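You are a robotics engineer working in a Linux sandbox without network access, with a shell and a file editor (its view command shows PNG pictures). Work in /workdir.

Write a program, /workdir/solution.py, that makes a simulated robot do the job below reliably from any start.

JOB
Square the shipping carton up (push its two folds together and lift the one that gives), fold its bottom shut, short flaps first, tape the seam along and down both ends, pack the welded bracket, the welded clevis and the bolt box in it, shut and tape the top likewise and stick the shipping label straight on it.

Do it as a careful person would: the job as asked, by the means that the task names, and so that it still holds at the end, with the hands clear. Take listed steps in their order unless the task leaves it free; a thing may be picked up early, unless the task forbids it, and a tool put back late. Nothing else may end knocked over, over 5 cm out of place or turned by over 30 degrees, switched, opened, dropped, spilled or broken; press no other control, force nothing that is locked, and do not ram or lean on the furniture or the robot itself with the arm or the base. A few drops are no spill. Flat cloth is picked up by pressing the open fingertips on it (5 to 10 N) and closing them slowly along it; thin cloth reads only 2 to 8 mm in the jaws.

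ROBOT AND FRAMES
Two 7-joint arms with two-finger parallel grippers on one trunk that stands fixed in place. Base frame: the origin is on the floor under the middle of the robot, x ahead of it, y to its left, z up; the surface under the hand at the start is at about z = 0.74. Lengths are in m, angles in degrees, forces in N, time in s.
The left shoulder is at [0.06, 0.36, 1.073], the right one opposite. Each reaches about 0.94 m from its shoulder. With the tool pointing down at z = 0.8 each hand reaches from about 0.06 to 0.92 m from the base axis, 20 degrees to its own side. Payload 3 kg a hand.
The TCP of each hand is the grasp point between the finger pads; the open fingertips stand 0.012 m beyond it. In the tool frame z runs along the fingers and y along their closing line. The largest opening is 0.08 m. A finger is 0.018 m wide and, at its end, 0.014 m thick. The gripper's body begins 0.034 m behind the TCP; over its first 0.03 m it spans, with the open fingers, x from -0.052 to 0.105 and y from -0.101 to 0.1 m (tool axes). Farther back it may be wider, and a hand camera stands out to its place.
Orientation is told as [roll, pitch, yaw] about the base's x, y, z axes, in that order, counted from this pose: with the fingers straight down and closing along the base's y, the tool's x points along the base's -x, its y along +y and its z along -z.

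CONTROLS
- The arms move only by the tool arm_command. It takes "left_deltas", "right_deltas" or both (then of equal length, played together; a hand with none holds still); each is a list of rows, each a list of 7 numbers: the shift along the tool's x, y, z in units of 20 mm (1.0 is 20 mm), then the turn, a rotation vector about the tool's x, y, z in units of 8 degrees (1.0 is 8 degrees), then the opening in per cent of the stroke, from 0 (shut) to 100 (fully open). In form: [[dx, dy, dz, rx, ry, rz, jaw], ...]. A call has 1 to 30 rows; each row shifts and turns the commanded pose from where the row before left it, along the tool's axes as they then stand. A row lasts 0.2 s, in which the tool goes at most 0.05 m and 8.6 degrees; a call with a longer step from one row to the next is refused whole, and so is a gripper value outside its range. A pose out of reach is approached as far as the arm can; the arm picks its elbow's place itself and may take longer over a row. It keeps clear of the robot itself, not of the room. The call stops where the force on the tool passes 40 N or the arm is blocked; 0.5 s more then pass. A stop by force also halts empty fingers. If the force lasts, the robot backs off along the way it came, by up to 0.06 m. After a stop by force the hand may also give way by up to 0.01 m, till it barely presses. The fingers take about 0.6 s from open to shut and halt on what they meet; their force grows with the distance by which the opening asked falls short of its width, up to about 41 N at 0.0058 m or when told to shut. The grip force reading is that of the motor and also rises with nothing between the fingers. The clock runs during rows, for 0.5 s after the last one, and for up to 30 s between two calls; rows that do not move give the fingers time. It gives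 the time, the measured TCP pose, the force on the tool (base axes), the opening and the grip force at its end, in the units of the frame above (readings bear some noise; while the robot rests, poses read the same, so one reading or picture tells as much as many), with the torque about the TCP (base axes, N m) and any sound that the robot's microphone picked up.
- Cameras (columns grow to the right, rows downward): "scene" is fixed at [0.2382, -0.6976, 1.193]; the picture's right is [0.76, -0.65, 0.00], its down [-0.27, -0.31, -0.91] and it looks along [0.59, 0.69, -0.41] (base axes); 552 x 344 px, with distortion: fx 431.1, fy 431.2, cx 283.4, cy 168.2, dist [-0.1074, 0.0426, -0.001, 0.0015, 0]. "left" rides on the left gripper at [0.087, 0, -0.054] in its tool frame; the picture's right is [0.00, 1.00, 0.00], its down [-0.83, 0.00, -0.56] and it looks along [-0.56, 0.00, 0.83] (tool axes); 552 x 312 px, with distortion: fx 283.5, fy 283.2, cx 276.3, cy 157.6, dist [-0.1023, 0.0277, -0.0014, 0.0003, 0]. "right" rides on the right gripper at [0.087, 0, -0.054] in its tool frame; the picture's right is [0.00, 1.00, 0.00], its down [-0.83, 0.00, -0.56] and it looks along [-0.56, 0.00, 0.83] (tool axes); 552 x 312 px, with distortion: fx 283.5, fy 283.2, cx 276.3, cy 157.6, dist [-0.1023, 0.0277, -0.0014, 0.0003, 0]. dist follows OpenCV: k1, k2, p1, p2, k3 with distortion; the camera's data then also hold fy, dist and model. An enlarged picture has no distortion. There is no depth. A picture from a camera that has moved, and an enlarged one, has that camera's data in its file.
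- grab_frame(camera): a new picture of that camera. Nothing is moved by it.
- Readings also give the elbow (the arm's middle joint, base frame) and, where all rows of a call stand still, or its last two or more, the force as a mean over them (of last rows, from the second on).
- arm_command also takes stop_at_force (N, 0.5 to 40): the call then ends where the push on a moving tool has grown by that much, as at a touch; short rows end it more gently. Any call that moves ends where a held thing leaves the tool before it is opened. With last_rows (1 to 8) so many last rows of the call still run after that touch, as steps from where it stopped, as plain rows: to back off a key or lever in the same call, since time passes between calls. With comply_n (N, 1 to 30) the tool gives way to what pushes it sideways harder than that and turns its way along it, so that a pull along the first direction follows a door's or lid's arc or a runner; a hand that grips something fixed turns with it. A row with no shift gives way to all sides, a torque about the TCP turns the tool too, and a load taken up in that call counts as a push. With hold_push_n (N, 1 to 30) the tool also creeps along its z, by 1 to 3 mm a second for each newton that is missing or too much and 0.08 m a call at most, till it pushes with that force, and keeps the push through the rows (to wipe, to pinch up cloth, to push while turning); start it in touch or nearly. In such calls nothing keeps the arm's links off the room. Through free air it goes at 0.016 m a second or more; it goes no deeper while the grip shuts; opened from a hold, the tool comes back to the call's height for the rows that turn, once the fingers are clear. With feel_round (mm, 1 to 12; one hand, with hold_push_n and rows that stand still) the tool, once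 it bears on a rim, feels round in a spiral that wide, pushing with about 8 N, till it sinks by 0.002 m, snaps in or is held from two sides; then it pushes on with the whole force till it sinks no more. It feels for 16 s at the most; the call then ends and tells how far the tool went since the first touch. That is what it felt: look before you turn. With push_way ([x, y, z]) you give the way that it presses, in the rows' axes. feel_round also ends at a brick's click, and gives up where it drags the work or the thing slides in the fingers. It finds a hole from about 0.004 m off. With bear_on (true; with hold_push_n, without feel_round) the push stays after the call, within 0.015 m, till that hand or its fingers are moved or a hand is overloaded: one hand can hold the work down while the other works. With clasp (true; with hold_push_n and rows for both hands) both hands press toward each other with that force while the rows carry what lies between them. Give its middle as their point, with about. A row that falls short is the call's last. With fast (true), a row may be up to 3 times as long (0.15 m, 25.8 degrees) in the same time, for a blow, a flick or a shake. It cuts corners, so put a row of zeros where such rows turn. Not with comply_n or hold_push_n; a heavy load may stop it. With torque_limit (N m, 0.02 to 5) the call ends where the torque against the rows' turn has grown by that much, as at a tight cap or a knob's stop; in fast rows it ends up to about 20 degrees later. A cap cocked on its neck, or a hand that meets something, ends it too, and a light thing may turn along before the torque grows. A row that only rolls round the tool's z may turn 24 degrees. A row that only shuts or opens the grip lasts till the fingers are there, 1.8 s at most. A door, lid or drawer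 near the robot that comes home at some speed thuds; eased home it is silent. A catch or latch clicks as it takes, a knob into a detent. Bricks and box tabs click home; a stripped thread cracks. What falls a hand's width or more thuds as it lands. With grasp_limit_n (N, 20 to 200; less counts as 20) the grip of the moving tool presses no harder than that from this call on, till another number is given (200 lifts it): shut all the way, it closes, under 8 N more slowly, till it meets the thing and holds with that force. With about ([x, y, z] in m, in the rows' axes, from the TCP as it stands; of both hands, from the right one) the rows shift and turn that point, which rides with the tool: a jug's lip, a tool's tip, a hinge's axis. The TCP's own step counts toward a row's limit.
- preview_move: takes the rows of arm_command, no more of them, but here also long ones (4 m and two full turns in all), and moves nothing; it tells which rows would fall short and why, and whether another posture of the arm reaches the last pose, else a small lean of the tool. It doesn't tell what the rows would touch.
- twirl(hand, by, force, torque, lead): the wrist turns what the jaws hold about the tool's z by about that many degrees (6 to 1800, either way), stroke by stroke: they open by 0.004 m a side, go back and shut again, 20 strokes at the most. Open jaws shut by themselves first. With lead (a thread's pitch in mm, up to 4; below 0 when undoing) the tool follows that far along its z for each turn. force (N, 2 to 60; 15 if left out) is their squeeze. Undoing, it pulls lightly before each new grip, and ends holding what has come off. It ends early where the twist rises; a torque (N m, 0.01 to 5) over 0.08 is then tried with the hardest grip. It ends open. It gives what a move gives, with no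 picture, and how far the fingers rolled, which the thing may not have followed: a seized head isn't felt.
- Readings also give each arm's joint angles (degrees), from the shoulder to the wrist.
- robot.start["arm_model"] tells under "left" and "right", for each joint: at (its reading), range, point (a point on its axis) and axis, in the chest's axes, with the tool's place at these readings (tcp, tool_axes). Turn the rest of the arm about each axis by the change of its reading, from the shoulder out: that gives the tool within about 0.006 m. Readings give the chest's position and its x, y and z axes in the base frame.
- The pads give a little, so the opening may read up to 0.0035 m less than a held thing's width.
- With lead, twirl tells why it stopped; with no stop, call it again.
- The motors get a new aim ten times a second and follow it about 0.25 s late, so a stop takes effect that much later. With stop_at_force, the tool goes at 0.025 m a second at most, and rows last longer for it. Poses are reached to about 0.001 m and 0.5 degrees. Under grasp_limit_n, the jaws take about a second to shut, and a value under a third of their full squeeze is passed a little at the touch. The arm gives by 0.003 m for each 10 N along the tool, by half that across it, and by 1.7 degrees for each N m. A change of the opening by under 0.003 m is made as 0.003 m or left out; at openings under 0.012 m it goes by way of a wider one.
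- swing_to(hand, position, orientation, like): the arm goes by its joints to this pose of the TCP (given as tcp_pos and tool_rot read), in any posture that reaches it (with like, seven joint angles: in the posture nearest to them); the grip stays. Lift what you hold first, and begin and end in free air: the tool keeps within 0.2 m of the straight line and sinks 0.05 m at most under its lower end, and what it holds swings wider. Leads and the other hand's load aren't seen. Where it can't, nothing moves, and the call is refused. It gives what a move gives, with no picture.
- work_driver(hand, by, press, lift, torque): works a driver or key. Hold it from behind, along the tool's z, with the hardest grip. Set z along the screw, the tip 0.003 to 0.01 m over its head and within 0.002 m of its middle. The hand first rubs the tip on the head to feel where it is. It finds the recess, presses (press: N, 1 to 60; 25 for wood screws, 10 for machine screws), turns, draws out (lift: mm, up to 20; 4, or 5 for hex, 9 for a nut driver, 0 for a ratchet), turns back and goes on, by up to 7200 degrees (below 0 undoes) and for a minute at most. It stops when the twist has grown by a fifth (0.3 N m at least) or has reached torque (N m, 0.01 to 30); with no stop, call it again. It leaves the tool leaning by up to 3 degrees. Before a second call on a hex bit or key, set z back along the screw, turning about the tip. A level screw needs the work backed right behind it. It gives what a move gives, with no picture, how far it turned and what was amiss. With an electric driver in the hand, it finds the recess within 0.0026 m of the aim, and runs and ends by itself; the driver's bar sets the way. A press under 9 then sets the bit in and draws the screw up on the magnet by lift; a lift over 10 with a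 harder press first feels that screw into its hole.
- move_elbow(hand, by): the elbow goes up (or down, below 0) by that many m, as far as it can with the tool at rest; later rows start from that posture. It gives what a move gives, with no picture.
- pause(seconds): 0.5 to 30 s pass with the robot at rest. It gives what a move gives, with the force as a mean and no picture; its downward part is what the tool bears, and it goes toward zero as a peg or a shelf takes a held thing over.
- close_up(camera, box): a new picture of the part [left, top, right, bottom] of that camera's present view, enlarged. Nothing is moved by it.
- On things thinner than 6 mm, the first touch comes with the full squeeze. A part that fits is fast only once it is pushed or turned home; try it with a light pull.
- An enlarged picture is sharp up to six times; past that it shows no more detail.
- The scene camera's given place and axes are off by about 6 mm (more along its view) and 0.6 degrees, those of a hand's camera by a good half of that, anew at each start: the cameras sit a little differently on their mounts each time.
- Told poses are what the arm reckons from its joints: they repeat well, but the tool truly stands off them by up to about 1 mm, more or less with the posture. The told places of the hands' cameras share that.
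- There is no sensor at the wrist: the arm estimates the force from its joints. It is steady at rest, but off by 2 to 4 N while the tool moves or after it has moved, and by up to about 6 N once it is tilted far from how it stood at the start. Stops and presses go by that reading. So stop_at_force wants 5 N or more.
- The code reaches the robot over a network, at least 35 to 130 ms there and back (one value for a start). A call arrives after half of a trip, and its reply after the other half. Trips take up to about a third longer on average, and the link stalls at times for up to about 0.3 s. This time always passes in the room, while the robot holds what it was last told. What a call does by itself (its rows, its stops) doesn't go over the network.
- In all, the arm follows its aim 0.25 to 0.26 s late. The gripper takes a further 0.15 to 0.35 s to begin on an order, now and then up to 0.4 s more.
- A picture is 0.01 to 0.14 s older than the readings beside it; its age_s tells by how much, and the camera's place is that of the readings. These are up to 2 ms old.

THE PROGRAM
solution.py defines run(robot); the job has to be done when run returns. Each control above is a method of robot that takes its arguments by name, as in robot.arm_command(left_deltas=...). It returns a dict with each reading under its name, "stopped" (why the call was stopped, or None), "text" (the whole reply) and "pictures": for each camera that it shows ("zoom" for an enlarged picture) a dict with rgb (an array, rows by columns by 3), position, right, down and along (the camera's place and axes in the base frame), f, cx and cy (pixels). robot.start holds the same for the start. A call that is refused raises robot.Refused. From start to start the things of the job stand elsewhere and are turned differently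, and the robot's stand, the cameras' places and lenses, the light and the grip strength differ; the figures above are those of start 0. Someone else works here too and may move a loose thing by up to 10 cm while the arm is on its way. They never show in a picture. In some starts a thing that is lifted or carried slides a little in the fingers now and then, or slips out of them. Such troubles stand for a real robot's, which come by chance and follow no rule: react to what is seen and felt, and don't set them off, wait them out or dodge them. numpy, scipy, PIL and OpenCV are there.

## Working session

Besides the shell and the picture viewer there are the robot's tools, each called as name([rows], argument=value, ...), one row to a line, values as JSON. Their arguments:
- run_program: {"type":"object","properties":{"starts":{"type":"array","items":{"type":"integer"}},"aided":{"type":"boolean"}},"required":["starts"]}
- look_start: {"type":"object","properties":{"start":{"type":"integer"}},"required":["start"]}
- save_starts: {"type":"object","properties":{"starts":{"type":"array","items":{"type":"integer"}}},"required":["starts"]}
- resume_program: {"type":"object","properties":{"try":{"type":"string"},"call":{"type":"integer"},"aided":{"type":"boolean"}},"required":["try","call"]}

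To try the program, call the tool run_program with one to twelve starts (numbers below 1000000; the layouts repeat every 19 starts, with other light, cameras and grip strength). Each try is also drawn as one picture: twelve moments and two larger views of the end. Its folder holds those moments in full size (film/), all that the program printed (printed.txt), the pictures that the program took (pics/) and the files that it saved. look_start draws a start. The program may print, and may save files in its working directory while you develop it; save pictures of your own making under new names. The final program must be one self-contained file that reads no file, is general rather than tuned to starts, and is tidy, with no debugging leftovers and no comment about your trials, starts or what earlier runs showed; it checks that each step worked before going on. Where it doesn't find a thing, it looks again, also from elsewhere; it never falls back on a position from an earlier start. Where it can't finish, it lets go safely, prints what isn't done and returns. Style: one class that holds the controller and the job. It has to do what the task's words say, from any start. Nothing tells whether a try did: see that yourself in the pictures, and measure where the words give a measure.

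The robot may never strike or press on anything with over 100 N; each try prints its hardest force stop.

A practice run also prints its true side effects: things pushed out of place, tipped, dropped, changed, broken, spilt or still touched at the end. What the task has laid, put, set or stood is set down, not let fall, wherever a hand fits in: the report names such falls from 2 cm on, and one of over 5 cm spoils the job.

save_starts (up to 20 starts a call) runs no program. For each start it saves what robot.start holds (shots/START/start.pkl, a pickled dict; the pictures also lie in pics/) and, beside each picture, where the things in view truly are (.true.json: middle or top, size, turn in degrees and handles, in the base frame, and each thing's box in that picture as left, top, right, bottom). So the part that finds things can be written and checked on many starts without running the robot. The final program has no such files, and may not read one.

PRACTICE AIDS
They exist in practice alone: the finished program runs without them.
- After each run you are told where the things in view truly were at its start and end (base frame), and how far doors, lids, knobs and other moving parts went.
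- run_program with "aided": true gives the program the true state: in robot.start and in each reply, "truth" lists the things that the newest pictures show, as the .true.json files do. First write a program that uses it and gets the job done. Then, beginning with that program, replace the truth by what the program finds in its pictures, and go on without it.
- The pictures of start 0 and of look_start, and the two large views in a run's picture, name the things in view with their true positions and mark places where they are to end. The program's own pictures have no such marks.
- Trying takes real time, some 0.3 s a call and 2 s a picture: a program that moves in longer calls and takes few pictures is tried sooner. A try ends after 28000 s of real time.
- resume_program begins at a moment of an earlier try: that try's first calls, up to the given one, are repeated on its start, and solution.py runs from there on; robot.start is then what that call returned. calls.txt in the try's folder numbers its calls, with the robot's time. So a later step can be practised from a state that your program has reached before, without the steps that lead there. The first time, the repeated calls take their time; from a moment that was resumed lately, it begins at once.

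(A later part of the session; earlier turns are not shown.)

run_program(starts=[316,300,301,302,304,305,308,309,311,317], aided=true)

```text
start 316: the program ran to its end; ended at 1668 s after 909 calls; force stops 0; side effects: none; picture: runs/113_start316/film.png
truly, at the start (base frame, m): shipping carton middle [0.78, -0.225, 0.742], turned -90.0 degrees; welded bracket middle [0.704, -0.079, 0.759], turned -180.0 degrees; shipping carton inside top [0.735, -0.225, 0.818], turned -90.0 degrees; welded clevis middle [0.716, 0.167, 0.759], turned 44.0 degrees; bolt box middle [0.774, 0.029, 0.756], turned -138.0 degrees; shipping label middle [0.87, -0.01, 0.815], turned -90.0 degrees; shipping carton back bottom flap middle [0.691, -0.375, 0.751], turned to 0.0 degrees (shut 90.0, open 0.0); shipping carton front bottom flap middle [0.691, -0.225, 0.742], turned to 0.0 degrees (shut 90.0, open 0.0); label feeder middle [0.896, -0.01, 0.777], turned -90.0 degrees; shipping carton left bottom flap middle [0.695, -0.19, 0.748], turned to 0.0 degrees (shut 90.0, open 0.0); shipping carton right bottom flap middle [0.695, -0.41, 0.744], turned to -0.0 degrees (shut 90.0, open 0.0)
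truly, at the end (base frame, m): shipping carton middle [0.645, -0.346, 0.866], turned -12.0 degrees; welded bracket middle [0.628, 0.101, 0.759], turned -160.0 degrees; shipping carton inside top [0.66, -0.271, 0.911], turned -12.0 degrees; welded clevis middle [0.716, 0.167, 0.759], turned 44.0 degrees; bolt box middle [0.624, 0.282, 0.756], turned -160.0 degrees; shipping label middle [0.87, -0.01, 0.815], turned -90.0 degrees; shipping carton left bottom flap middle [0.59, -0.257, 0.914], turned to 88.5 degrees (shut 90.0, open 0.0); shipping carton front bottom flap middle [0.651, -0.316, 0.94], turned to 52.8 degrees (shut 90.0, open 0.0); shipping carton back bottom flap middle [0.674, -0.227, 0.94], turned to 52.8 degrees (shut 90.0, open 0.0); shipping carton left wall middle [0.553, -0.248, 0.866], turned to 88.1 degrees (shut 90.0, open 0.0); shipping carton back wall middle [0.681, -0.197, 0.866], turned to 91.9 degrees (shut 90.0, open 0.0); shipping carton right bottom flap middle [0.735, -0.285, 0.914], turned to 88.5 degrees (shut 90.0, open 0.0); shipping carton left top flap middle [0.553, -0.248, 0.782], turned to 0.0 degrees (shut 90.0, open 0.0); shipping carton right wall middle [0.772, -0.294, 0.866], turned to 88.1 degrees (shut 90.0, open 0.0); shipping carton front top flap middle [0.645, -0.346, 0.778], turned to 0.1 degrees (shut 90.0, open 0.0); shipping carton back top flap middle [0.68, -0.198, 0.778], turned to 1.6 degrees (shut 90.0, open 0.0)
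truly, parts that move: shipping carton back bottom flap turns from 90 (shut) to 0 (open) degrees: 0 at the start, -1.5 to 90.3 on the way, 52.8 at the end; shipping carton front bottom flap turns from 90 (shut) to 0 (open) degrees: 0 at the start, -1.5 to 90.3 on the way, 52.8 at the end; shipping carton left bottom flap turns from 90 (shut) to 0 (open) degrees: 0 at the start, 0 to 115.9 on the way, 88.5 at the end; shipping carton right bottom flap turns from 90 (shut) to 0 (open) degrees: -0 at the start, -0 to 118.2 on the way, 88.5 at the end; shipping carton back wall turns from 90 (shut) to 0 (open) degrees: 178 at the start, 45 to 178 on the way, 91.9 at the end; shipping carton right wall turns from 90 (shut) to 0 (open) degrees: 2 at the start, 2 to 135 on the way, 88.1 at the end; shipping carton back top flap turns from 90 (shut) to 0 (open) degrees: 0 at the start, -1.7 to 5.8 on the way, 1.6 at the end; shipping carton right top flap turns from 90 (shut) to 0 (open) degrees: -0 at the start, -0 to -0 on the way, -0 at the end
RuntimeError: it has no effect

start 300: the program ran to its end; ended at 1389 s after 969 calls; force stops 0; side effects: none; picture: runs/113_start300/film.png
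truly, at the start (base frame, m): shipping carton middle [0.694, -0.213, 0.742], turned -58.0 degrees; welded bracket middle [0.615, 0.07, 0.759], turned 7.0 degrees; shipping carton inside top [0.656, -0.236, 0.818], turned -58.0 degrees; welded clevis middle [0.659, -0.016, 0.759], turned -131.0 degrees; bolt box middle [0.833, 0.2, 0.756], turned 26.0 degrees; shipping label middle [0.793, 0.022, 0.815], turned -75.0 degrees; shipping carton left bottom flap middle [0.604, -0.228, 0.748], turned to 0.0 degrees (shut 90.0, open 0.0); shipping carton front bottom flap middle [0.619, -0.26, 0.742], turned to 0.0 degrees (shut 90.0, open 0.0); shipping carton back bottom flap middle [0.699, -0.387, 0.751], turned to 0.0 degrees (shut 90.0, open 0.0); shipping carton left wall middle [0.675, -0.183, 0.748], turned to 2.0 degrees (shut 90.0, open 0.0); label feeder middle [0.818, 0.028, 0.777], turned -75.0 degrees; shipping carton right bottom flap middle [0.721, -0.414, 0.744], turned to -0.0 degrees (shut 90.0, open 0.0); shipping carton back wall middle [0.774, -0.339, 0.751], turned to 178.0 degrees (shut 90.0, open 0.0); shipping carton left top flap middle [0.747, -0.138, 0.748], turned to 0.0 degrees (shut 90.0, open 0.0); shipping carton front top flap middle [0.769, -0.165, 0.742], turned to 0.0 degrees (shut 90.0, open 0.0); shipping carton back top flap middle [0.849, -0.292, 0.751], turned to 0.0 degrees (shut 90.0, open 0.0)
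truly, at the end (base frame, m): shipping carton middle [0.64, -0.343, 0.866], turned -11.0 degrees; welded bracket middle [0.575, 0.197, 0.759], turned 20.0 degrees; shipping carton inside top [0.654, -0.268, 0.911], turned -11.0 degrees; welded clevis middle [0.602, 0.096, 0.759], turned -160.0 degrees; bolt box middle [0.833, 0.2, 0.756], turned 26.0 degrees; shipping label middle [0.793, 0.022, 0.815], turned -75.0 degrees; shipping carton left bottom flap middle [0.584, -0.256, 0.914], turned to 88.7 degrees (shut 90.0, open 0.0); shipping carton front bottom flap middle [0.645, -0.313, 0.94], turned to 52.9 degrees (shut 90.0, open 0.0); shipping carton back bottom flap middle [0.668, -0.223, 0.94], turned to 52.9 degrees (shut 90.0, open 0.0); shipping carton left wall middle [0.547, -0.247, 0.866], turned to 87.7 degrees (shut 90.0, open 0.0); shipping carton back wall middle [0.674, -0.193, 0.866], turned to 92.3 degrees (shut 90.0, open 0.0); shipping carton right bottom flap middle [0.729, -0.28, 0.914], turned to 88.7 degrees (shut 90.0, open 0.0); shipping carton left top flap middle [0.547, -0.247, 0.782], turned to 0.0 degrees (shut 90.0, open 0.0); shipping carton right wall middle [0.767, -0.289, 0.866], turned to 87.7 degrees (shut 90.0, open 0.0); shipping carton front top flap middle [0.64, -0.343, 0.778], turned to 0.6 degrees (shut 90.0, open 0.0); shipping carton back top flap middle [0.674, -0.194, 0.778], turned to 1.8 degrees (shut 90.0, open 0.0)
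truly, parts that move: shipping carton left bottom flap turns from 90 (shut) to 0 (open) degrees: 0 at the start, 0 to 112.1 on the way, 88.7 at the end; shipping carton front bottom flap turns from 90 (shut) to 0 (open) degrees: 0 at the start, -2.3 to 90.3 on the way, 52.9 at the end; shipping carton back bottom flap turns from 90 (shut) to 0 (open) degrees: 0 at the start, -2.8 to 90.3 on the way, 52.9 at the end; shipping carton left wall turns from 90 (shut) to 0 (open) degrees: 2 at the start, 2 to 135 on the way, 87.7 at the end; shipping carton right bottom flap turns from 90 (shut) to 0 (open) degrees: -0 at the start, -0 to 118.2 on the way, 88.7 at the end; shipping carton back wall turns from 90 (shut) to 0 (open) degrees: 178 at the start, 45 to 178 on the way, 92.3 at the end; shipping carton left top flap turns from 90 (shut) to 0 (open) degrees: 0 at the start, 0 to 0 on the way, 0 at the end; shipping carton front top flap turns from 90 (shut) to 0 (open) degrees: 0 at the start, 0 to 4 on the way, 0.6 at the end
RuntimeError: the tape gun lies out of reach

start 301: the program ran to its end; ended at 985 s after 496 calls; force stops 0; side effects: none; picture: runs/113_start301/film.png
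truly, at the start (base frame, m): shipping carton middle [0.73, -0.225, 0.742], turned -90.0 degrees; welded bracket middle [0.73, 0.077, 0.759], turned 176.0 degrees; shipping carton inside top [0.685, -0.225, 0.818], turned -90.0 degrees; welded clevis middle [0.765, 0.165, 0.759], turned 121.0 degrees; bolt box middle [0.585, 0.034, 0.756], turned 146.0 degrees; shipping label middle [0.82, -0.01, 0.815], turned -90.0 degrees; shipping carton back bottom flap middle [0.641, -0.375, 0.751], turned to 0.0 degrees (shut 90.0, open 0.0); shipping carton right bottom flap middle [0.645, -0.41, 0.744], turned to -0.0 degrees (shut 90.0, open 0.0); shipping carton back wall middle [0.73, -0.375, 0.751], turned to 178.0 degrees (shut 90.0, open 0.0); shipping carton right wall middle [0.73, -0.41, 0.744], turned to 2.0 degrees (shut 90.0, open 0.0); shipping carton front bottom flap middle [0.641, -0.225, 0.742], turned to 0.0 degrees (shut 90.0, open 0.0); shipping carton left bottom flap middle [0.645, -0.19, 0.748], turned to 0.0 degrees (shut 90.0, open 0.0); shipping carton left wall middle [0.73, -0.19, 0.748], turned to 2.0 degrees (shut 90.0, open 0.0); shipping carton back top flap middle [0.819, -0.375, 0.751], turned to 0.0 degrees (shut 90.0, open 0.0); shipping carton right top flap middle [0.815, -0.41, 0.744], turned to -0.0 degrees (shut 90.0, open 0.0); shipping carton front top flap middle [0.819, -0.225, 0.742], turned to 0.0 degrees (shut 90.0, open 0.0)
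truly, at the end (base frame, m): shipping carton middle [0.649, -0.343, 0.866], turned -9.0 degrees; welded bracket middle [0.73, 0.077, 0.759], turned 176.0 degrees; shipping carton inside top [0.661, -0.267, 0.911], turned -9.0 degrees; welded clevis middle [0.765, 0.165, 0.759], turned 121.0 degrees; bolt box middle [0.575, 0.279, 0.756], turned -160.0 degrees; shipping label middle [0.82, -0.01, 0.815], turned -90.0 degrees; shipping carton front bottom flap middle [0.655, -0.305, 0.917], turned to 90.2 degrees (shut 90.0, open 0.0); shipping carton left bottom flap middle [0.591, -0.257, 0.913], turned to 90.0 degrees (shut 90.0, open 0.0); shipping carton left wall middle [0.554, -0.249, 0.866], turned to 87.5 degrees (shut 90.0, open 0.0); shipping carton back bottom flap middle [0.674, -0.23, 0.917], turned to 90.3 degrees (shut 90.0, open 0.0); shipping carton right bottom flap middle [0.737, -0.278, 0.913], turned to 90.0 degrees (shut 90.0, open 0.0); shipping carton front top flap middle [0.649, -0.343, 0.778], turned to 0.4 degrees (shut 90.0, open 0.0); shipping carton left top flap middle [0.554, -0.249, 0.782], turned to 0.0 degrees (shut 90.0, open 0.0); shipping carton right wall middle [0.775, -0.286, 0.866], turned to 87.5 degrees (shut 90.0, open 0.0); shipping carton back wall middle [0.68, -0.192, 0.866], turned to 92.5 degrees (shut 90.0, open 0.0); red tape gun middle [0.743, -0.606, 0.769], turned 0.0 degrees
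truly, parts that move: shipping carton back bottom flap turns from 90 (shut) to 0 (open) degrees: 0 at the start, -1.4 to 90.3 on the way, 90.3 at the end; shipping carton right bottom flap turns from 90 (shut) to 0 (open) degrees: -0 at the start, -0 to 118.4 on the way, 90 at the end; shipping carton back wall turns from 90 (shut) to 0 (open) degrees: 178 at the start, 45 to 178 on the way, 92.5 at the end; shipping carton right wall turns from 90 (shut) to 0 (open) degrees: 2 at the start, 2 to 135 on the way, 87.5 at the end; shipping carton front bottom flap turns from 90 (shut) to 0 (open) degrees: 0 at the start, -1.3 to 90.3 on the way, 90.2 at the end; shipping carton left bottom flap turns from 90 (shut) to 0 (open) degrees: 0 at the start, 0 to 119 on the way, 90 at the end; shipping carton left wall turns from 90 (shut) to 0 (open) degrees: 2 at the start, 2 to 135 on the way, 87.5 at the end; shipping carton back top flap turns from 90 (shut) to 0 (open) degrees: 0 at the start, 0 to 7.4 on the way, 1.1 at the end

start 302: the program ran to its end; ended at 1393 s after 947 calls; force stops 0; side effects: none; picture: runs/113_start302/film.png
truly, at the start (base frame, m): shipping carton middle [0.669, -0.227, 0.742], turned -54.0 degrees; welded bracket middle [0.828, 0.159, 0.759], turned 144.0 degrees; shipping carton inside top [0.633, -0.253, 0.818], turned -54.0 degrees; welded clevis middle [0.702, 0.04, 0.759], turned 2.0 degrees; bolt box middle [0.612, -0.038, 0.756], turned 111.0 degrees; shipping label middle [0.87, -0.042, 0.815], turned -87.0 degrees; shipping carton left bottom flap middle [0.58, -0.248, 0.748], turned to 0.0 degrees (shut 90.0, open 0.0); shipping carton front bottom flap middle [0.597, -0.279, 0.742], turned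 to 0.0 degrees (shut 90.0, open 0.0); shipping carton back bottom flap middle [0.685, -0.401, 0.751], turned to 0.0 degrees (shut 90.0, open 0.0); shipping carton left wall middle [0.649, -0.199, 0.748], turned to 2.0 degrees (shut 90.0, open 0.0); label feeder middle [0.896, -0.04, 0.777], turned -87.0 degrees; shipping carton left top flap middle [0.717, -0.149, 0.748], turned to 0.0 degrees (shut 90.0, open 0.0); shipping carton right bottom flap middle [0.709, -0.427, 0.744], turned to -0.0 degrees (shut 90.0, open 0.0)
truly, at the end (base frame, m): shipping carton middle [0.538, -0.312, 0.866], turned -21.0 degrees; welded bracket middle [0.828, 0.159, 0.759], turned 144.0 degrees; shipping carton inside top [0.565, -0.24, 0.911], turned -21.0 degrees; welded clevis middle [0.702, 0.04, 0.759], turned 2.0 degrees; shipping label middle [0.87, -0.042, 0.815], turned -87.0 degrees; shipping carton left bottom flap middle [0.499, -0.216, 0.914], turned to 88.7 degrees (shut 90.0, open 0.0); shipping carton front bottom flap middle [0.549, -0.283, 0.94], turned to 52.6 degrees (shut 90.0, open 0.0); shipping carton back bottom flap middle [0.588, -0.199, 0.94], turned to 52.6 degrees (shut 90.0, open 0.0); shipping carton left wall middle [0.464, -0.201, 0.866], turned to 87.7 degrees (shut 90.0, open 0.0); shipping carton back wall middle [0.599, -0.17, 0.866], turned to 92.3 degrees (shut 90.0, open 0.0); shipping carton right bottom flap middle [0.638, -0.266, 0.914], turned to 88.7 degrees (shut 90.0, open 0.0); shipping carton left top flap middle [0.464, -0.201, 0.782], turned to 0.0 degrees (shut 90.0, open 0.0); shipping carton right wall middle [0.673, -0.281, 0.866], turned to 87.7 degrees (shut 90.0, open 0.0); shipping carton front top flap middle [0.538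, -0.311, 0.778], turned to 0.8 degrees (shut 90.0, open 0.0); shipping carton back top flap middle [0.598, -0.171, 0.778], turned to 1.4 degrees (shut 90.0, open 0.0); shipping carton right top flap middle [0.672, -0.281, 0.782], turned to 1.5 degrees (shut 90.0, open 0.0)
truly, parts that move: shipping carton left bottom flap turns from 90 (shut) to 0 (open) degrees: 0 at the start, 0 to 118 on the way, 88.7 at the end; shipping carton front bottom flap turns from 90 (shut) to 0 (open) degrees: 0 at the start, -2.1 to 90 on the way, 52.6 at the end; shipping carton back bottom flap turns from 90 (shut) to 0 (open) degrees: 0 at the start, -0.6 to 90 on the way, 52.6 at the end; shipping carton left wall turns from 90 (shut) to 0 (open) degrees: 2 at the start, 2 to 135 on the way, 87.7 at the end; shipping carton left top flap turns from 90 (shut) to 0 (open) degrees: 0 at the start, 0 to 0 on the way, 0 at the end; shipping carton right bottom flap turns from 90 (shut) to 0 (open) degrees: -0 at the start, -0 to 117.4 on the way, 88.7 at the end; shipping carton back wall turns from 90 (shut) to 0 (open) degrees: 178 at the start, 45 to 178 on the way, 92.3 at the end; shipping carton back top flap turns from 90 (shut) to 0 (open) degrees: 0 at the start, -0.8 to 7 on the way, 1.4 at the end
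RuntimeError: the tape gun lies behind the carton, out of reach

start 304: the program ran to its end; ended at 303 s after 160 calls; force stops 0; side effects: none; picture: runs/113_start304/film.png
truly, at the start (base frame, m): shipping carton middle [0.73, -0.075, 0.742], turned -90.0 degrees; welded bracket middle [0.712, 0.127, 0.759], turned -101.0 degrees; shipping carton inside top [0.685, -0.075, 0.818], turned -90.0 degrees; welded clevis middle [0.706, 0.284, 0.759], turned 32.0 degrees; bolt box middle [0.587, 0.106, 0.756], turned 147.0 degrees; shipping label middle [0.82, 0.14, 0.815], turned -90.0 degrees; shipping carton back bottom flap middle [0.641, -0.225, 0.751], turned to 0.0 degrees (shut 90.0, open 0.0); shipping carton right bottom flap middle [0.645, -0.26, 0.744], turned to -0.0 degrees (shut 90.0, open 0.0); shipping carton back wall middle [0.73, -0.225, 0.751], turned to 178.0 degrees (shut 90.0, open 0.0); shipping carton right wall middle [0.73, -0.26, 0.744], turned to 2.0 degrees (shut 90.0, open 0.0); shipping carton front bottom flap middle [0.641, -0.075, 0.742], turned to 0.0 degrees (shut 90.0, open 0.0); shipping carton left bottom flap middle [0.645, -0.04, 0.748], turned to 0.0 degrees (shut 90.0, open 0.0); shipping carton back top flap middle [0.819, -0.225, 0.751], turned to 0.0 degrees (shut 90.0, open 0.0); shipping carton left wall middle [0.73, -0.04, 0.748], turned to 2.0 degrees (shut 90.0, open 0.0); shipping carton right top flap middle [0.815, -0.26, 0.744], turned to -0.0 degrees (shut 90.0, open 0.0); shipping carton front top flap middle [0.819, -0.075, 0.742], turned to 0.0 degrees (shut 90.0, open 0.0)
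truly, at the end (base frame, m): welded bracket middle [0.57, 0.455, 0.759], turned 20.0 degrees; welded clevis middle [0.706, 0.284, 0.759], turned 32.0 degrees; bolt box middle [0.571, 0.291, 0.756], turned -160.0 degrees; shipping label middle [0.82, 0.14, 0.815], turned -90.0 degrees; label feeder middle [0.846, 0.14, 0.777], turned -90.0 degrees; red tape gun middle [0.861, -0.198, 0.792], turned 172.0 degrees
truly, parts that move: shipping carton back bottom flap turns from 90 (shut) to 0 (open) degrees: 0 at the start, -0.9 to 90.2 on the way, 52.6 at the end; shipping carton right bottom flap turns from 90 (shut) to 0 (open) degrees: -0 at the start, -0 to 118.5 on the way, 88.7 at the end; shipping carton back wall turns from 90 (shut) to 0 (open) degrees: 178 at the start, 45 to 178 on the way, 92.3 at the end; shipping carton right wall turns from 90 (shut) to 0 (open) degrees: 2 at the start, 2 to 135 on the way, 87.7 at the end; shipping carton front bottom flap turns from 90 (shut) to 0 (open) degrees: 0 at the start, -1 to 90.3 on the way, 52.7 at the end; shipping carton left bottom flap turns from 90 (shut) to 0 (open) degrees: 0 at the start, 0 to 117.6 on the way, 88.7 at the end; shipping carton back top flap turns from 90 (shut) to 0 (open) degrees: 0 at the start, -0.2 to 9.9 on the way, 2.3 at the end; shipping carton left wall turns from 90 (shut) to 0 (open) degrees: 2 at the start, 2 to 135 on the way, 87.7 at the end
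RuntimeError: the upright carton can't be made out

start 305: the program ran to its end; ended at 259 s after 139 calls; force stops 0; side effects: none; picture: runs/113_start305/film.png
truly, at the start (base frame, m): shipping carton middle [0.743, -0.088, 0.742], turned -95.0 degrees; welded bracket middle [0.848, 0.288, 0.759], turned -32.0 degrees; shipping carton inside top [0.699, -0.083, 0.818], turned -95.0 degrees; welded clevis middle [0.751, 0.363, 0.759], turned -174.0 degrees; bolt box middle [0.693, 0.172, 0.756], turned 154.0 degrees; shipping label middle [0.893, 0.136, 0.815], turned -80.0 degrees; shipping carton back bottom flap middle [0.64, -0.228, 0.751], turned to 0.0 degrees (shut 90.0, open 0.0); shipping carton back wall middle [0.729, -0.237, 0.751], turned to 178.0 degrees (shut 90.0, open 0.0); shipping carton front bottom flap middle [0.655, -0.079, 0.742], turned to 0.0 degrees (shut 90.0, open 0.0); shipping carton left bottom flap middle [0.662, -0.045, 0.748], turned to 0.0 degrees (shut 90.0, open 0.0); shipping carton left wall middle [0.747, -0.053, 0.748], turned to 2.0 degrees (shut 90.0, open 0.0); shipping carton back top flap middle [0.817, -0.245, 0.751], turned to 0.0 degrees (shut 90.0, open 0.0); shipping carton front top flap middle [0.832, -0.096, 0.742], turned to 0.0 degrees (shut 90.0, open 0.0); shipping carton left top flap middle [0.831, -0.061, 0.748], turned to 0.0 degrees (shut 90.0, open 0.0)
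truly, at the end (base frame, m): welded bracket middle [0.848, 0.288, 0.759], turned -32.0 degrees; welded clevis middle [0.751, 0.363, 0.759], turned -174.0 degrees; bolt box middle [0.624, 0.275, 0.756], turned -160.0 degrees; shipping label middle [0.893, 0.136, 0.815], turned -80.0 degrees; label feeder middle [0.919, 0.141, 0.777], turned -80.0 degrees; red tape gun middle [0.918, -0.22, 0.789], turned 171.0 degrees
truly, parts that move: shipping carton back bottom flap turns from 90 (shut) to 0 (open) degrees: 0 at the start, -1.5 to 90.1 on the way, 52.3 at the end; shipping carton back wall turns from 90 (shut) to 0 (open) degrees: 178 at the start, 45 to 178 on the way, 92.3 at the end; shipping carton front bottom flap turns from 90 (shut) to 0 (open) degrees: 0 at the start, -1.5 to 90.1 on the way, 52.3 at the end; shipping carton left bottom flap turns from 90 (shut) to 0 (open) degrees: 0 at the start, 0 to 116.7 on the way, 88.7 at the end; shipping carton left wall turns from 90 (shut) to 0 (open) degrees: 2 at the start, 2 to 135 on the way, 87.7 at the end; shipping carton back top flap turns from 90 (shut) to 0 (open) degrees: 0 at the start, 0 to 6.1 on the way, 1.4 at the end; shipping carton front top flap turns from 90 (shut) to 0 (open) degrees: 0 at the start, 0 to 5.3 on the way, 0.9 at the end; shipping carton left top flap turns from 90 (shut) to 0 (open) degrees: 0 at the start, 0 to 0 on the way, 0 at the end
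RuntimeError: the upright carton can't be made out

start 308: the program ran to its end; ended at 615 s after 316 calls; force stops 3, the hardest at 40 N; side effects: none; picture: runs/113_start308/film.png
truly, at the start (base frame, m): shipping carton middle [0.697, -0.172, 0.742], turned -73.0 degrees; welded bracket middle [0.654, 0.191, 0.759], turned -88.0 degrees; shipping carton inside top [0.654, -0.185, 0.818], turned -73.0 degrees; welded clevis middle [0.767, 0.252, 0.759], turned -128.0 degrees; bolt box middle [0.582, 0.013, 0.756], turned -92.0 degrees; shipping label middle [0.743, 0.062, 0.815], turned -118.0 degrees; shipping carton back bottom flap middle [0.656, -0.341, 0.751], turned to 0.0 degrees (shut 90.0, open 0.0); shipping carton front bottom flap middle [0.612, -0.198, 0.742], turned to 0.0 degrees (shut 90.0, open 0.0); shipping carton left bottom flap middle [0.605, -0.163, 0.748], turned to 0.0 degrees (shut 90.0, open 0.0); shipping carton right bottom flap middle [0.67, -0.374, 0.744], turned to -0.0 degrees (shut 90.0, open 0.0); shipping carton back wall middle [0.741, -0.315, 0.751], turned to 178.0 degrees (shut 90.0, open 0.0); label feeder middle [0.766, 0.05, 0.777], turned -118.0 degrees; shipping carton left wall middle [0.686, -0.138, 0.748], turned to 2.0 degrees (shut 90.0, open 0.0); shipping carton right wall middle [0.752, -0.349, 0.744], turned to 2.0 degrees (shut 90.0, open 0.0); shipping carton back top flap middle [0.826, -0.289, 0.751], turned to 0.0 degrees (shut 90.0, open 0.0); shipping carton front top flap middle [0.782, -0.146, 0.742], turned to 0.0 degrees (shut 90.0, open 0.0)
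truly, at the end (base frame, m): shipping carton middle [0.663, -0.335, 0.866], turned -6.0 degrees; welded bracket middle [0.654, 0.191, 0.759], turned -88.0 degrees; shipping carton inside top [0.671, -0.259, 0.911], turned -6.0 degrees; bolt box middle [0.577, 0.344, 0.756], turned 20.0 degrees; shipping label middle [0.743, 0.062, 0.815], turned -118.0 degrees; shipping carton front bottom flap middle [0.667, -0.297, 0.917], turned to 90.2 degrees (shut 90.0, open 0.0); shipping carton left bottom flap middle [0.601, -0.253, 0.913], turned to 90.0 degrees (shut 90.0, open 0.0); shipping carton left wall middle [0.563, -0.248, 0.866], turned to 87.4 degrees (shut 90.0, open 0.0); shipping carton back bottom flap middle [0.681, -0.221, 0.917], turned to 90.3 degrees (shut 90.0, open 0.0); shipping carton front top flap middle [0.663, -0.335, 0.778], turned to 1.0 degrees (shut 90.0, open 0.0); shipping carton right bottom flap middle [0.748, -0.265, 0.913], turned to 90.0 degrees (shut 90.0, open 0.0); shipping carton left top flap middle [0.563, -0.248, 0.782], turned to 0.0 degrees (shut 90.0, open 0.0); red tape gun middle [0.731, -0.557, 0.769], turned 19.0 degrees; shipping carton right wall middle [0.786, -0.271, 0.866], turned to 87.4 degrees (shut 90.0, open 0.0); shipping carton back wall middle [0.685, -0.183, 0.866], turned to 92.6 degrees (shut 90.0, open 0.0)
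truly, parts that move: shipping carton back bottom flap turns from 90 (shut) to 0 (open) degrees: 0 at the start, -1.2 to 90.3 on the way, 90.3 at the end; shipping carton front bottom flap turns from 90 (shut) to 0 (open) degrees: 0 at the start, -1.1 to 90.3 on the way, 90.2 at the end; shipping carton left bottom flap turns from 90 (shut) to 0 (open) degrees: 0 at the start, 0 to 113.6 on the way, 90 at the end; shipping carton right bottom flap turns from 90 (shut) to 0 (open) degrees: -0 at the start, -0 to 119.1 on the way, 90 at the end; shipping carton back wall turns from 90 (shut) to 0 (open) degrees: 178 at the start, 45 to 178 on the way, 92.6 at the end; shipping carton left wall turns from 90 (shut) to 0 (open) degrees: 2 at the start, 2 to 135 on the way, 87.4 at the end; shipping carton right wall turns from 90 (shut) to 0 (open) degrees: 2 at the start, 2 to 135 on the way, 87.4 at the end; shipping carton back top flap turns from 90 (shut) to 0 (open) degrees: 0 at the start, -1.1 to 5.1 on the way, 0.3 at the end

start 309: the program ran to its end; ended at 1269 s after 863 calls; force stops 0; side effects: none; picture: runs/113_start309/film.png
truly, at the start (base frame, m): shipping carton middle [0.713, -0.323, 0.742], turned -73.0 degrees; welded bracket middle [0.687, -0.113, 0.759], turned -3.0 degrees; shipping carton inside top [0.67, -0.336, 0.818], turned -73.0 degrees; welded clevis middle [0.78, 0.083, 0.759], turned 149.0 degrees; bolt box middle [0.718, -0.015, 0.756], turned 123.0 degrees; shipping label middle [0.852, -0.087, 0.815], turned -106.0 degrees; shipping carton front bottom flap middle [0.628, -0.349, 0.742], turned to 0.0 degrees (shut 90.0, open 0.0); shipping carton left bottom flap middle [0.621, -0.314, 0.748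], turned to 0.0 degrees (shut 90.0, open 0.0); shipping carton back bottom flap middle [0.672, -0.492, 0.751], turned to 0.0 degrees (shut 90.0, open 0.0); shipping carton right bottom flap middle [0.686, -0.525, 0.744], turned to -0.0 degrees (shut 90.0, open 0.0); shipping carton left wall middle [0.702, -0.289, 0.748], turned to 2.0 degrees (shut 90.0, open 0.0); shipping carton back wall middle [0.757, -0.466, 0.751], turned to 178.0 degrees (shut 90.0, open 0.0); shipping carton right wall middle [0.767, -0.5, 0.744], turned to 2.0 degrees (shut 90.0, open 0.0); shipping carton left top flap middle [0.784, -0.264, 0.748], turned to 0.0 degrees (shut 90.0, open 0.0); shipping carton front top flap middle [0.798, -0.297, 0.742], turned to 0.0 degrees (shut 90.0, open 0.0); shipping carton back top flap middle [0.841, -0.44, 0.751], turned to 0.0 degrees (shut 90.0, open 0.0)
truly, at the end (base frame, m): shipping carton middle [0.644, -0.341, 0.866], turned -10.0 degrees; welded bracket middle [0.579, 0.131, 0.759], turned 20.0 degrees; shipping carton inside top [0.657, -0.265, 0.911], turned -10.0 degrees; welded clevis middle [0.78, 0.083, 0.759], turned 149.0 degrees; bolt box middle [0.577, 0.25, 0.756], turned -160.0 degrees; shipping label middle [0.852, -0.087, 0.815], turned -106.0 degrees; shipping carton left bottom flap middle [0.588, -0.254, 0.914], turned to 88.7 degrees (shut 90.0, open 0.0); shipping carton front bottom flap middle [0.649, -0.311, 0.94], turned to 52.8 degrees (shut 90.0, open 0.0); shipping carton back bottom flap middle [0.672, -0.221, 0.94], turned to 52.7 degrees (shut 90.0, open 0.0); shipping carton left wall middle [0.55, -0.245, 0.866], turned to 87.7 degrees (shut 90.0, open 0.0); shipping carton back wall middle [0.677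, -0.191, 0.866], turned to 92.3 degrees (shut 90.0, open 0.0); shipping carton right bottom flap middle [0.733, -0.278, 0.914], turned to 88.7 degrees (shut 90.0, open 0.0); shipping carton left top flap middle [0.55, -0.245, 0.782], turned to 0.0 degrees (shut 90.0, open 0.0); shipping carton right wall middle [0.77, -0.286, 0.866], turned to 87.7 degrees (shut 90.0, open 0.0); shipping carton front top flap middle [0.644, -0.341, 0.778], turned to 0.2 degrees (shut 90.0, open 0.0); shipping carton back top flap middle [0.677, -0.192, 0.778], turned to 1.6 degrees (shut 90.0, open 0.0)
truly, parts that move: shipping carton front bottom flap turns from 90 (shut) to 0 (open) degrees: 0 at the start, -1.1 to 90.3 on the way, 52.8 at the end; shipping carton left bottom flap turns from 90 (shut) to 0 (open) degrees: 0 at the start, 0 to 118.3 on the way, 88.7 at the end; shipping carton back bottom flap turns from 90 (shut) to 0 (open) degrees: 0 at the start, -0.9 to 90.3 on the way, 52.7 at the end; shipping carton right bottom flap turns from 90 (shut) to 0 (open) degrees: -0 at the start, -0 to 118.9 on the way, 88.7 at the end; shipping carton left wall turns from 90 (shut) to 0 (open) degrees: 2 at the start, 2 to 135 on the way, 87.7 at the end; shipping carton back wall turns from 90 (shut) to 0 (open) degrees: 178 at the start, 45 to 178 on the way, 92.3 at the end; shipping carton right wall turns from 90 (shut) to 0 (open) degrees: 2 at the start, 2 to 135 on the way, 87.7 at the end; shipping carton left top flap turns from 90 (shut) to 0 (open) degrees: 0 at the start, 0 to 0 on the way, 0 at the end
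RuntimeError: the tape gun lies out of reach

start 311: the program ran to its end; ended at 938 s after 491 calls; force stops 2, the hardest at 40 N; side effects: none; picture: runs/113_start311/film.png
truly, at the start (base frame, m): shipping carton middle [0.695, -0.197, 0.742], turned -79.0 degrees; welded bracket middle [0.691, 0.17, 0.759], turned 160.0 degrees; shipping carton inside top [0.652, -0.205, 0.818], turned -79.0 degrees; welded clevis middle [0.806, 0.173, 0.759], turned -112.0 degrees; bolt box middle [0.676, 0.048, 0.756], turned 170.0 degrees; shipping label middle [0.764, 0.011, 0.815], turned -89.0 degrees; shipping carton front bottom flap middle [0.608, -0.214, 0.742], turned to 0.0 degrees (shut 90.0, open 0.0); shipping carton left bottom flap middle [0.605, -0.178, 0.748], turned to 0.0 degrees (shut 90.0, open 0.0); shipping carton back bottom flap middle [0.637, -0.361, 0.751], turned to 0.0 degrees (shut 90.0, open 0.0); shipping carton right bottom flap middle [0.647, -0.394, 0.744], turned to -0.0 degrees (shut 90.0, open 0.0); shipping carton left wall middle [0.689, -0.162, 0.748], turned to 2.0 degrees (shut 90.0, open 0.0); shipping carton back wall middle [0.724, -0.344, 0.751], turned to 178.0 degrees (shut 90.0, open 0.0); shipping carton left top flap middle [0.772, -0.146, 0.748], turned to 0.0 degrees (shut 90.0, open 0.0); shipping carton front top flap middle [0.783, -0.18, 0.742], turned to 0.0 degrees (shut 90.0, open 0.0); label feeder middle [0.79, 0.012, 0.777], turned -89.0 degrees; shipping carton back top flap middle [0.811, -0.327, 0.751], turned to 0.0 degrees (shut 90.0, open 0.0)
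truly, at the end (base frame, m): shipping carton middle [0.646, -0.326, 0.866], turned -10.0 degrees; welded bracket middle [0.691, 0.17, 0.759], turned 160.0 degrees; shipping carton inside top [0.659, -0.25, 0.911], turned -10.0 degrees; welded clevis middle [0.806, 0.173, 0.759], turned -112.0 degrees; bolt box middle [0.573, 0.293, 0.756], turned 20.0 degrees; shipping label middle [0.764, 0.011, 0.815], turned -89.0 degrees; shipping carton front bottom flap middle [0.652, -0.288, 0.917], turned to 90.2 degrees (shut 90.0, open 0.0); shipping carton left bottom flap middle [0.589, -0.239, 0.913], turned to 90.0 degrees (shut 90.0, open 0.0); shipping carton left wall middle [0.552, -0.231, 0.866], turned to 87.4 degrees (shut 90.0, open 0.0); shipping carton back bottom flap middle [0.672, -0.213, 0.917], turned to 90.3 degrees (shut 90.0, open 0.0); shipping carton right bottom flap middle [0.735, -0.262, 0.913], turned to 90.0 degrees (shut 90.0, open 0.0); shipping carton front top flap middle [0.646, -0.325, 0.778], turned to 0.4 degrees (shut 90.0, open 0.0); shipping carton left top flap middle [0.554, -0.231, 0.782], turned to 3.2 degrees (shut 90.0, open 0.0); shipping carton right wall middle [0.772, -0.27, 0.866], turned to 87.4 degrees (shut 90.0, open 0.0); red tape gun middle [0.757, -0.52, 0.769], turned 3.0 degrees; shipping carton back wall middle [0.679, -0.176, 0.866], turned to 92.6 degrees (shut 90.0, open 0.0)
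truly, parts that move: shipping carton front bottom flap turns from 90 (shut) to 0 (open) degrees: 0 at the start, -1.3 to 90.3 on the way, 90.2 at the end; shipping carton left bottom flap turns from 90 (shut) to 0 (open) degrees: 0 at the start, 0 to 113.1 on the way, 90 at the end; shipping carton back bottom flap turns from 90 (shut) to 0 (open) degrees: 0 at the start, -2.3 to 90.3 on the way, 90.3 at the end; shipping carton right bottom flap turns from 90 (shut) to 0 (open) degrees: -0 at the start, -0 to 118 on the way, 90 at the end; shipping carton left wall turns from 90 (shut) to 0 (open) degrees: 2 at the start, 2 to 135 on the way, 87.4 at the end; shipping carton back wall turns from 90 (shut) to 0 (open) degrees: 178 at the start, 45 to 178 on the way, 92.6 at the end; shipping carton left top flap turns from 90 (shut) to 0 (open) degrees: 0 at the start, 0 to 3.5 on the way, 3.2 at the end; shipping carton front top flap turns from 90 (shut) to 0 (open) degrees: 0 at the start, 0 to 2.5 on the way, 0.4 at the end

start 317: the program ran to its end; ended at 1416 s after 965 calls; force stops 0; side effects: none; picture: runs/113_start317/film.png
truly, at the start (base frame, m): shipping carton middle [0.713, -0.201, 0.742], turned -62.0 degrees; welded bracket middle [0.622, 0.031, 0.759], turned -163.0 degrees; shipping carton inside top [0.673, -0.222, 0.818], turned -62.0 degrees; welded clevis middle [0.607, 0.264, 0.759], turned 123.0 degrees; bolt box middle [0.594, 0.161, 0.756], turned 81.0 degrees; shipping label middle [0.778, 0.054, 0.815], turned -60.0 degrees; label feeder middle [0.8, 0.067, 0.777], turned -60.0 degrees; shipping carton left bottom flap middle [0.621, -0.21, 0.748], turned to 0.0 degrees (shut 90.0, open 0.0);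 shipping carton front bottom flap middle [0.634, -0.243, 0.742], turned to 0.0 degrees (shut 90.0, open 0.0); shipping carton left wall middle [0.696, -0.17, 0.748], turned to 2.0 degrees (shut 90.0, open 0.0); shipping carton back bottom flap middle [0.705, -0.375, 0.751], turned to 0.0 degrees (shut 90.0, open 0.0); shipping carton left top flap middle [0.771, -0.13, 0.748], turned to 0.0 degrees (shut 90.0, open 0.0); shipping carton right bottom flap middle [0.725, -0.404, 0.744], turned to -0.0 degrees (shut 90.0, open 0.0); shipping carton back wall middle [0.784, -0.333, 0.751], turned to 178.0 degrees (shut 90.0, open 0.0); shipping carton front top flap middle [0.791, -0.159, 0.742], turned to 0.0 degrees (shut 90.0, open 0.0)
truly, at the end (base frame, m): shipping carton middle [0.541, -0.291, 0.866], turned -10.0 degrees; welded bracket middle [0.674, 0.347, 0.759], turned -160.0 degrees; shipping carton inside top [0.555, -0.216, 0.911], turned -10.0 degrees; welded clevis middle [0.607, 0.264, 0.759], turned 123.0 degrees; bolt box middle [0.594, 0.161, 0.756], turned 81.0 degrees; shipping label middle [0.778, 0.054, 0.815], turned -60.0 degrees; shipping carton left bottom flap middle [0.485, -0.204, 0.914], turned to 88.7 degrees (shut 90.0, open 0.0); shipping carton front bottom flap middle [0.546, -0.261, 0.94], turned to 52.8 degrees (shut 90.0, open 0.0); shipping carton back bottom flap middle [0.569, -0.171, 0.94], turned to 52.8 degrees (shut 90.0, open 0.0); shipping carton left wall middle [0.448, -0.196, 0.866], turned to 87.6 degrees (shut 90.0, open 0.0); shipping carton back wall middle [0.575, -0.141, 0.866], turned to 92.4 degrees (shut 90.0, open 0.0); shipping carton right bottom flap middle [0.631, -0.228, 0.914], turned to 88.7 degrees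 (shut 90.0, open 0.0); shipping carton left top flap middle [0.448, -0.196, 0.782], turned to 0.0 degrees (shut 90.0, open 0.0); shipping carton right wall middle [0.668, -0.236, 0.866], turned to 87.6 degrees (shut 90.0, open 0.0); shipping carton front top flap middle [0.541, -0.291, 0.778], turned to 0.7 degrees (shut 90.0, open 0.0); shipping carton back top flap middle [0.574, -0.142, 0.778], turned to 1.5 degrees (shut 90.0, open 0.0)
truly, parts that move: shipping carton left bottom flap turns from 90 (shut) to 0 (open) degrees: 0 at the start, 0 to 112.6 on the way, 88.7 at the end; shipping carton front bottom flap turns from 90 (shut) to 0 (open) degrees: 0 at the start, -1.5 to 90.3 on the way, 52.8 at the end; shipping carton left wall turns from 90 (shut) to 0 (open) degrees: 2 at the start, 2 to 135 on the way, 87.6 at the end; shipping carton back bottom flap turns from 90 (shut) to 0 (open) degrees: 0 at the start, -2.2 to 90.3 on the way, 52.8 at the end; shipping carton left top flap turns from 90 (shut) to 0 (open) degrees: 0 at the start, 0 to 0 on the way, 0 at the end; shipping carton right bottom flap turns from 90 (shut) to 0 (open) degrees: -0 at the start, -0 to 119.1 on the way, 88.7 at the end; shipping carton back wall turns from 90 (shut) to 0 (open) degrees: 178 at the start, 45 to 178 on the way, 92.4 at the end; shipping carton front top flap turns from 90 (shut) to 0 (open) degrees: 0 at the start, 0 to 4.8 on the way, 0.7 at the end
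RuntimeError: the tape gun lies behind the carton, out of reach
```

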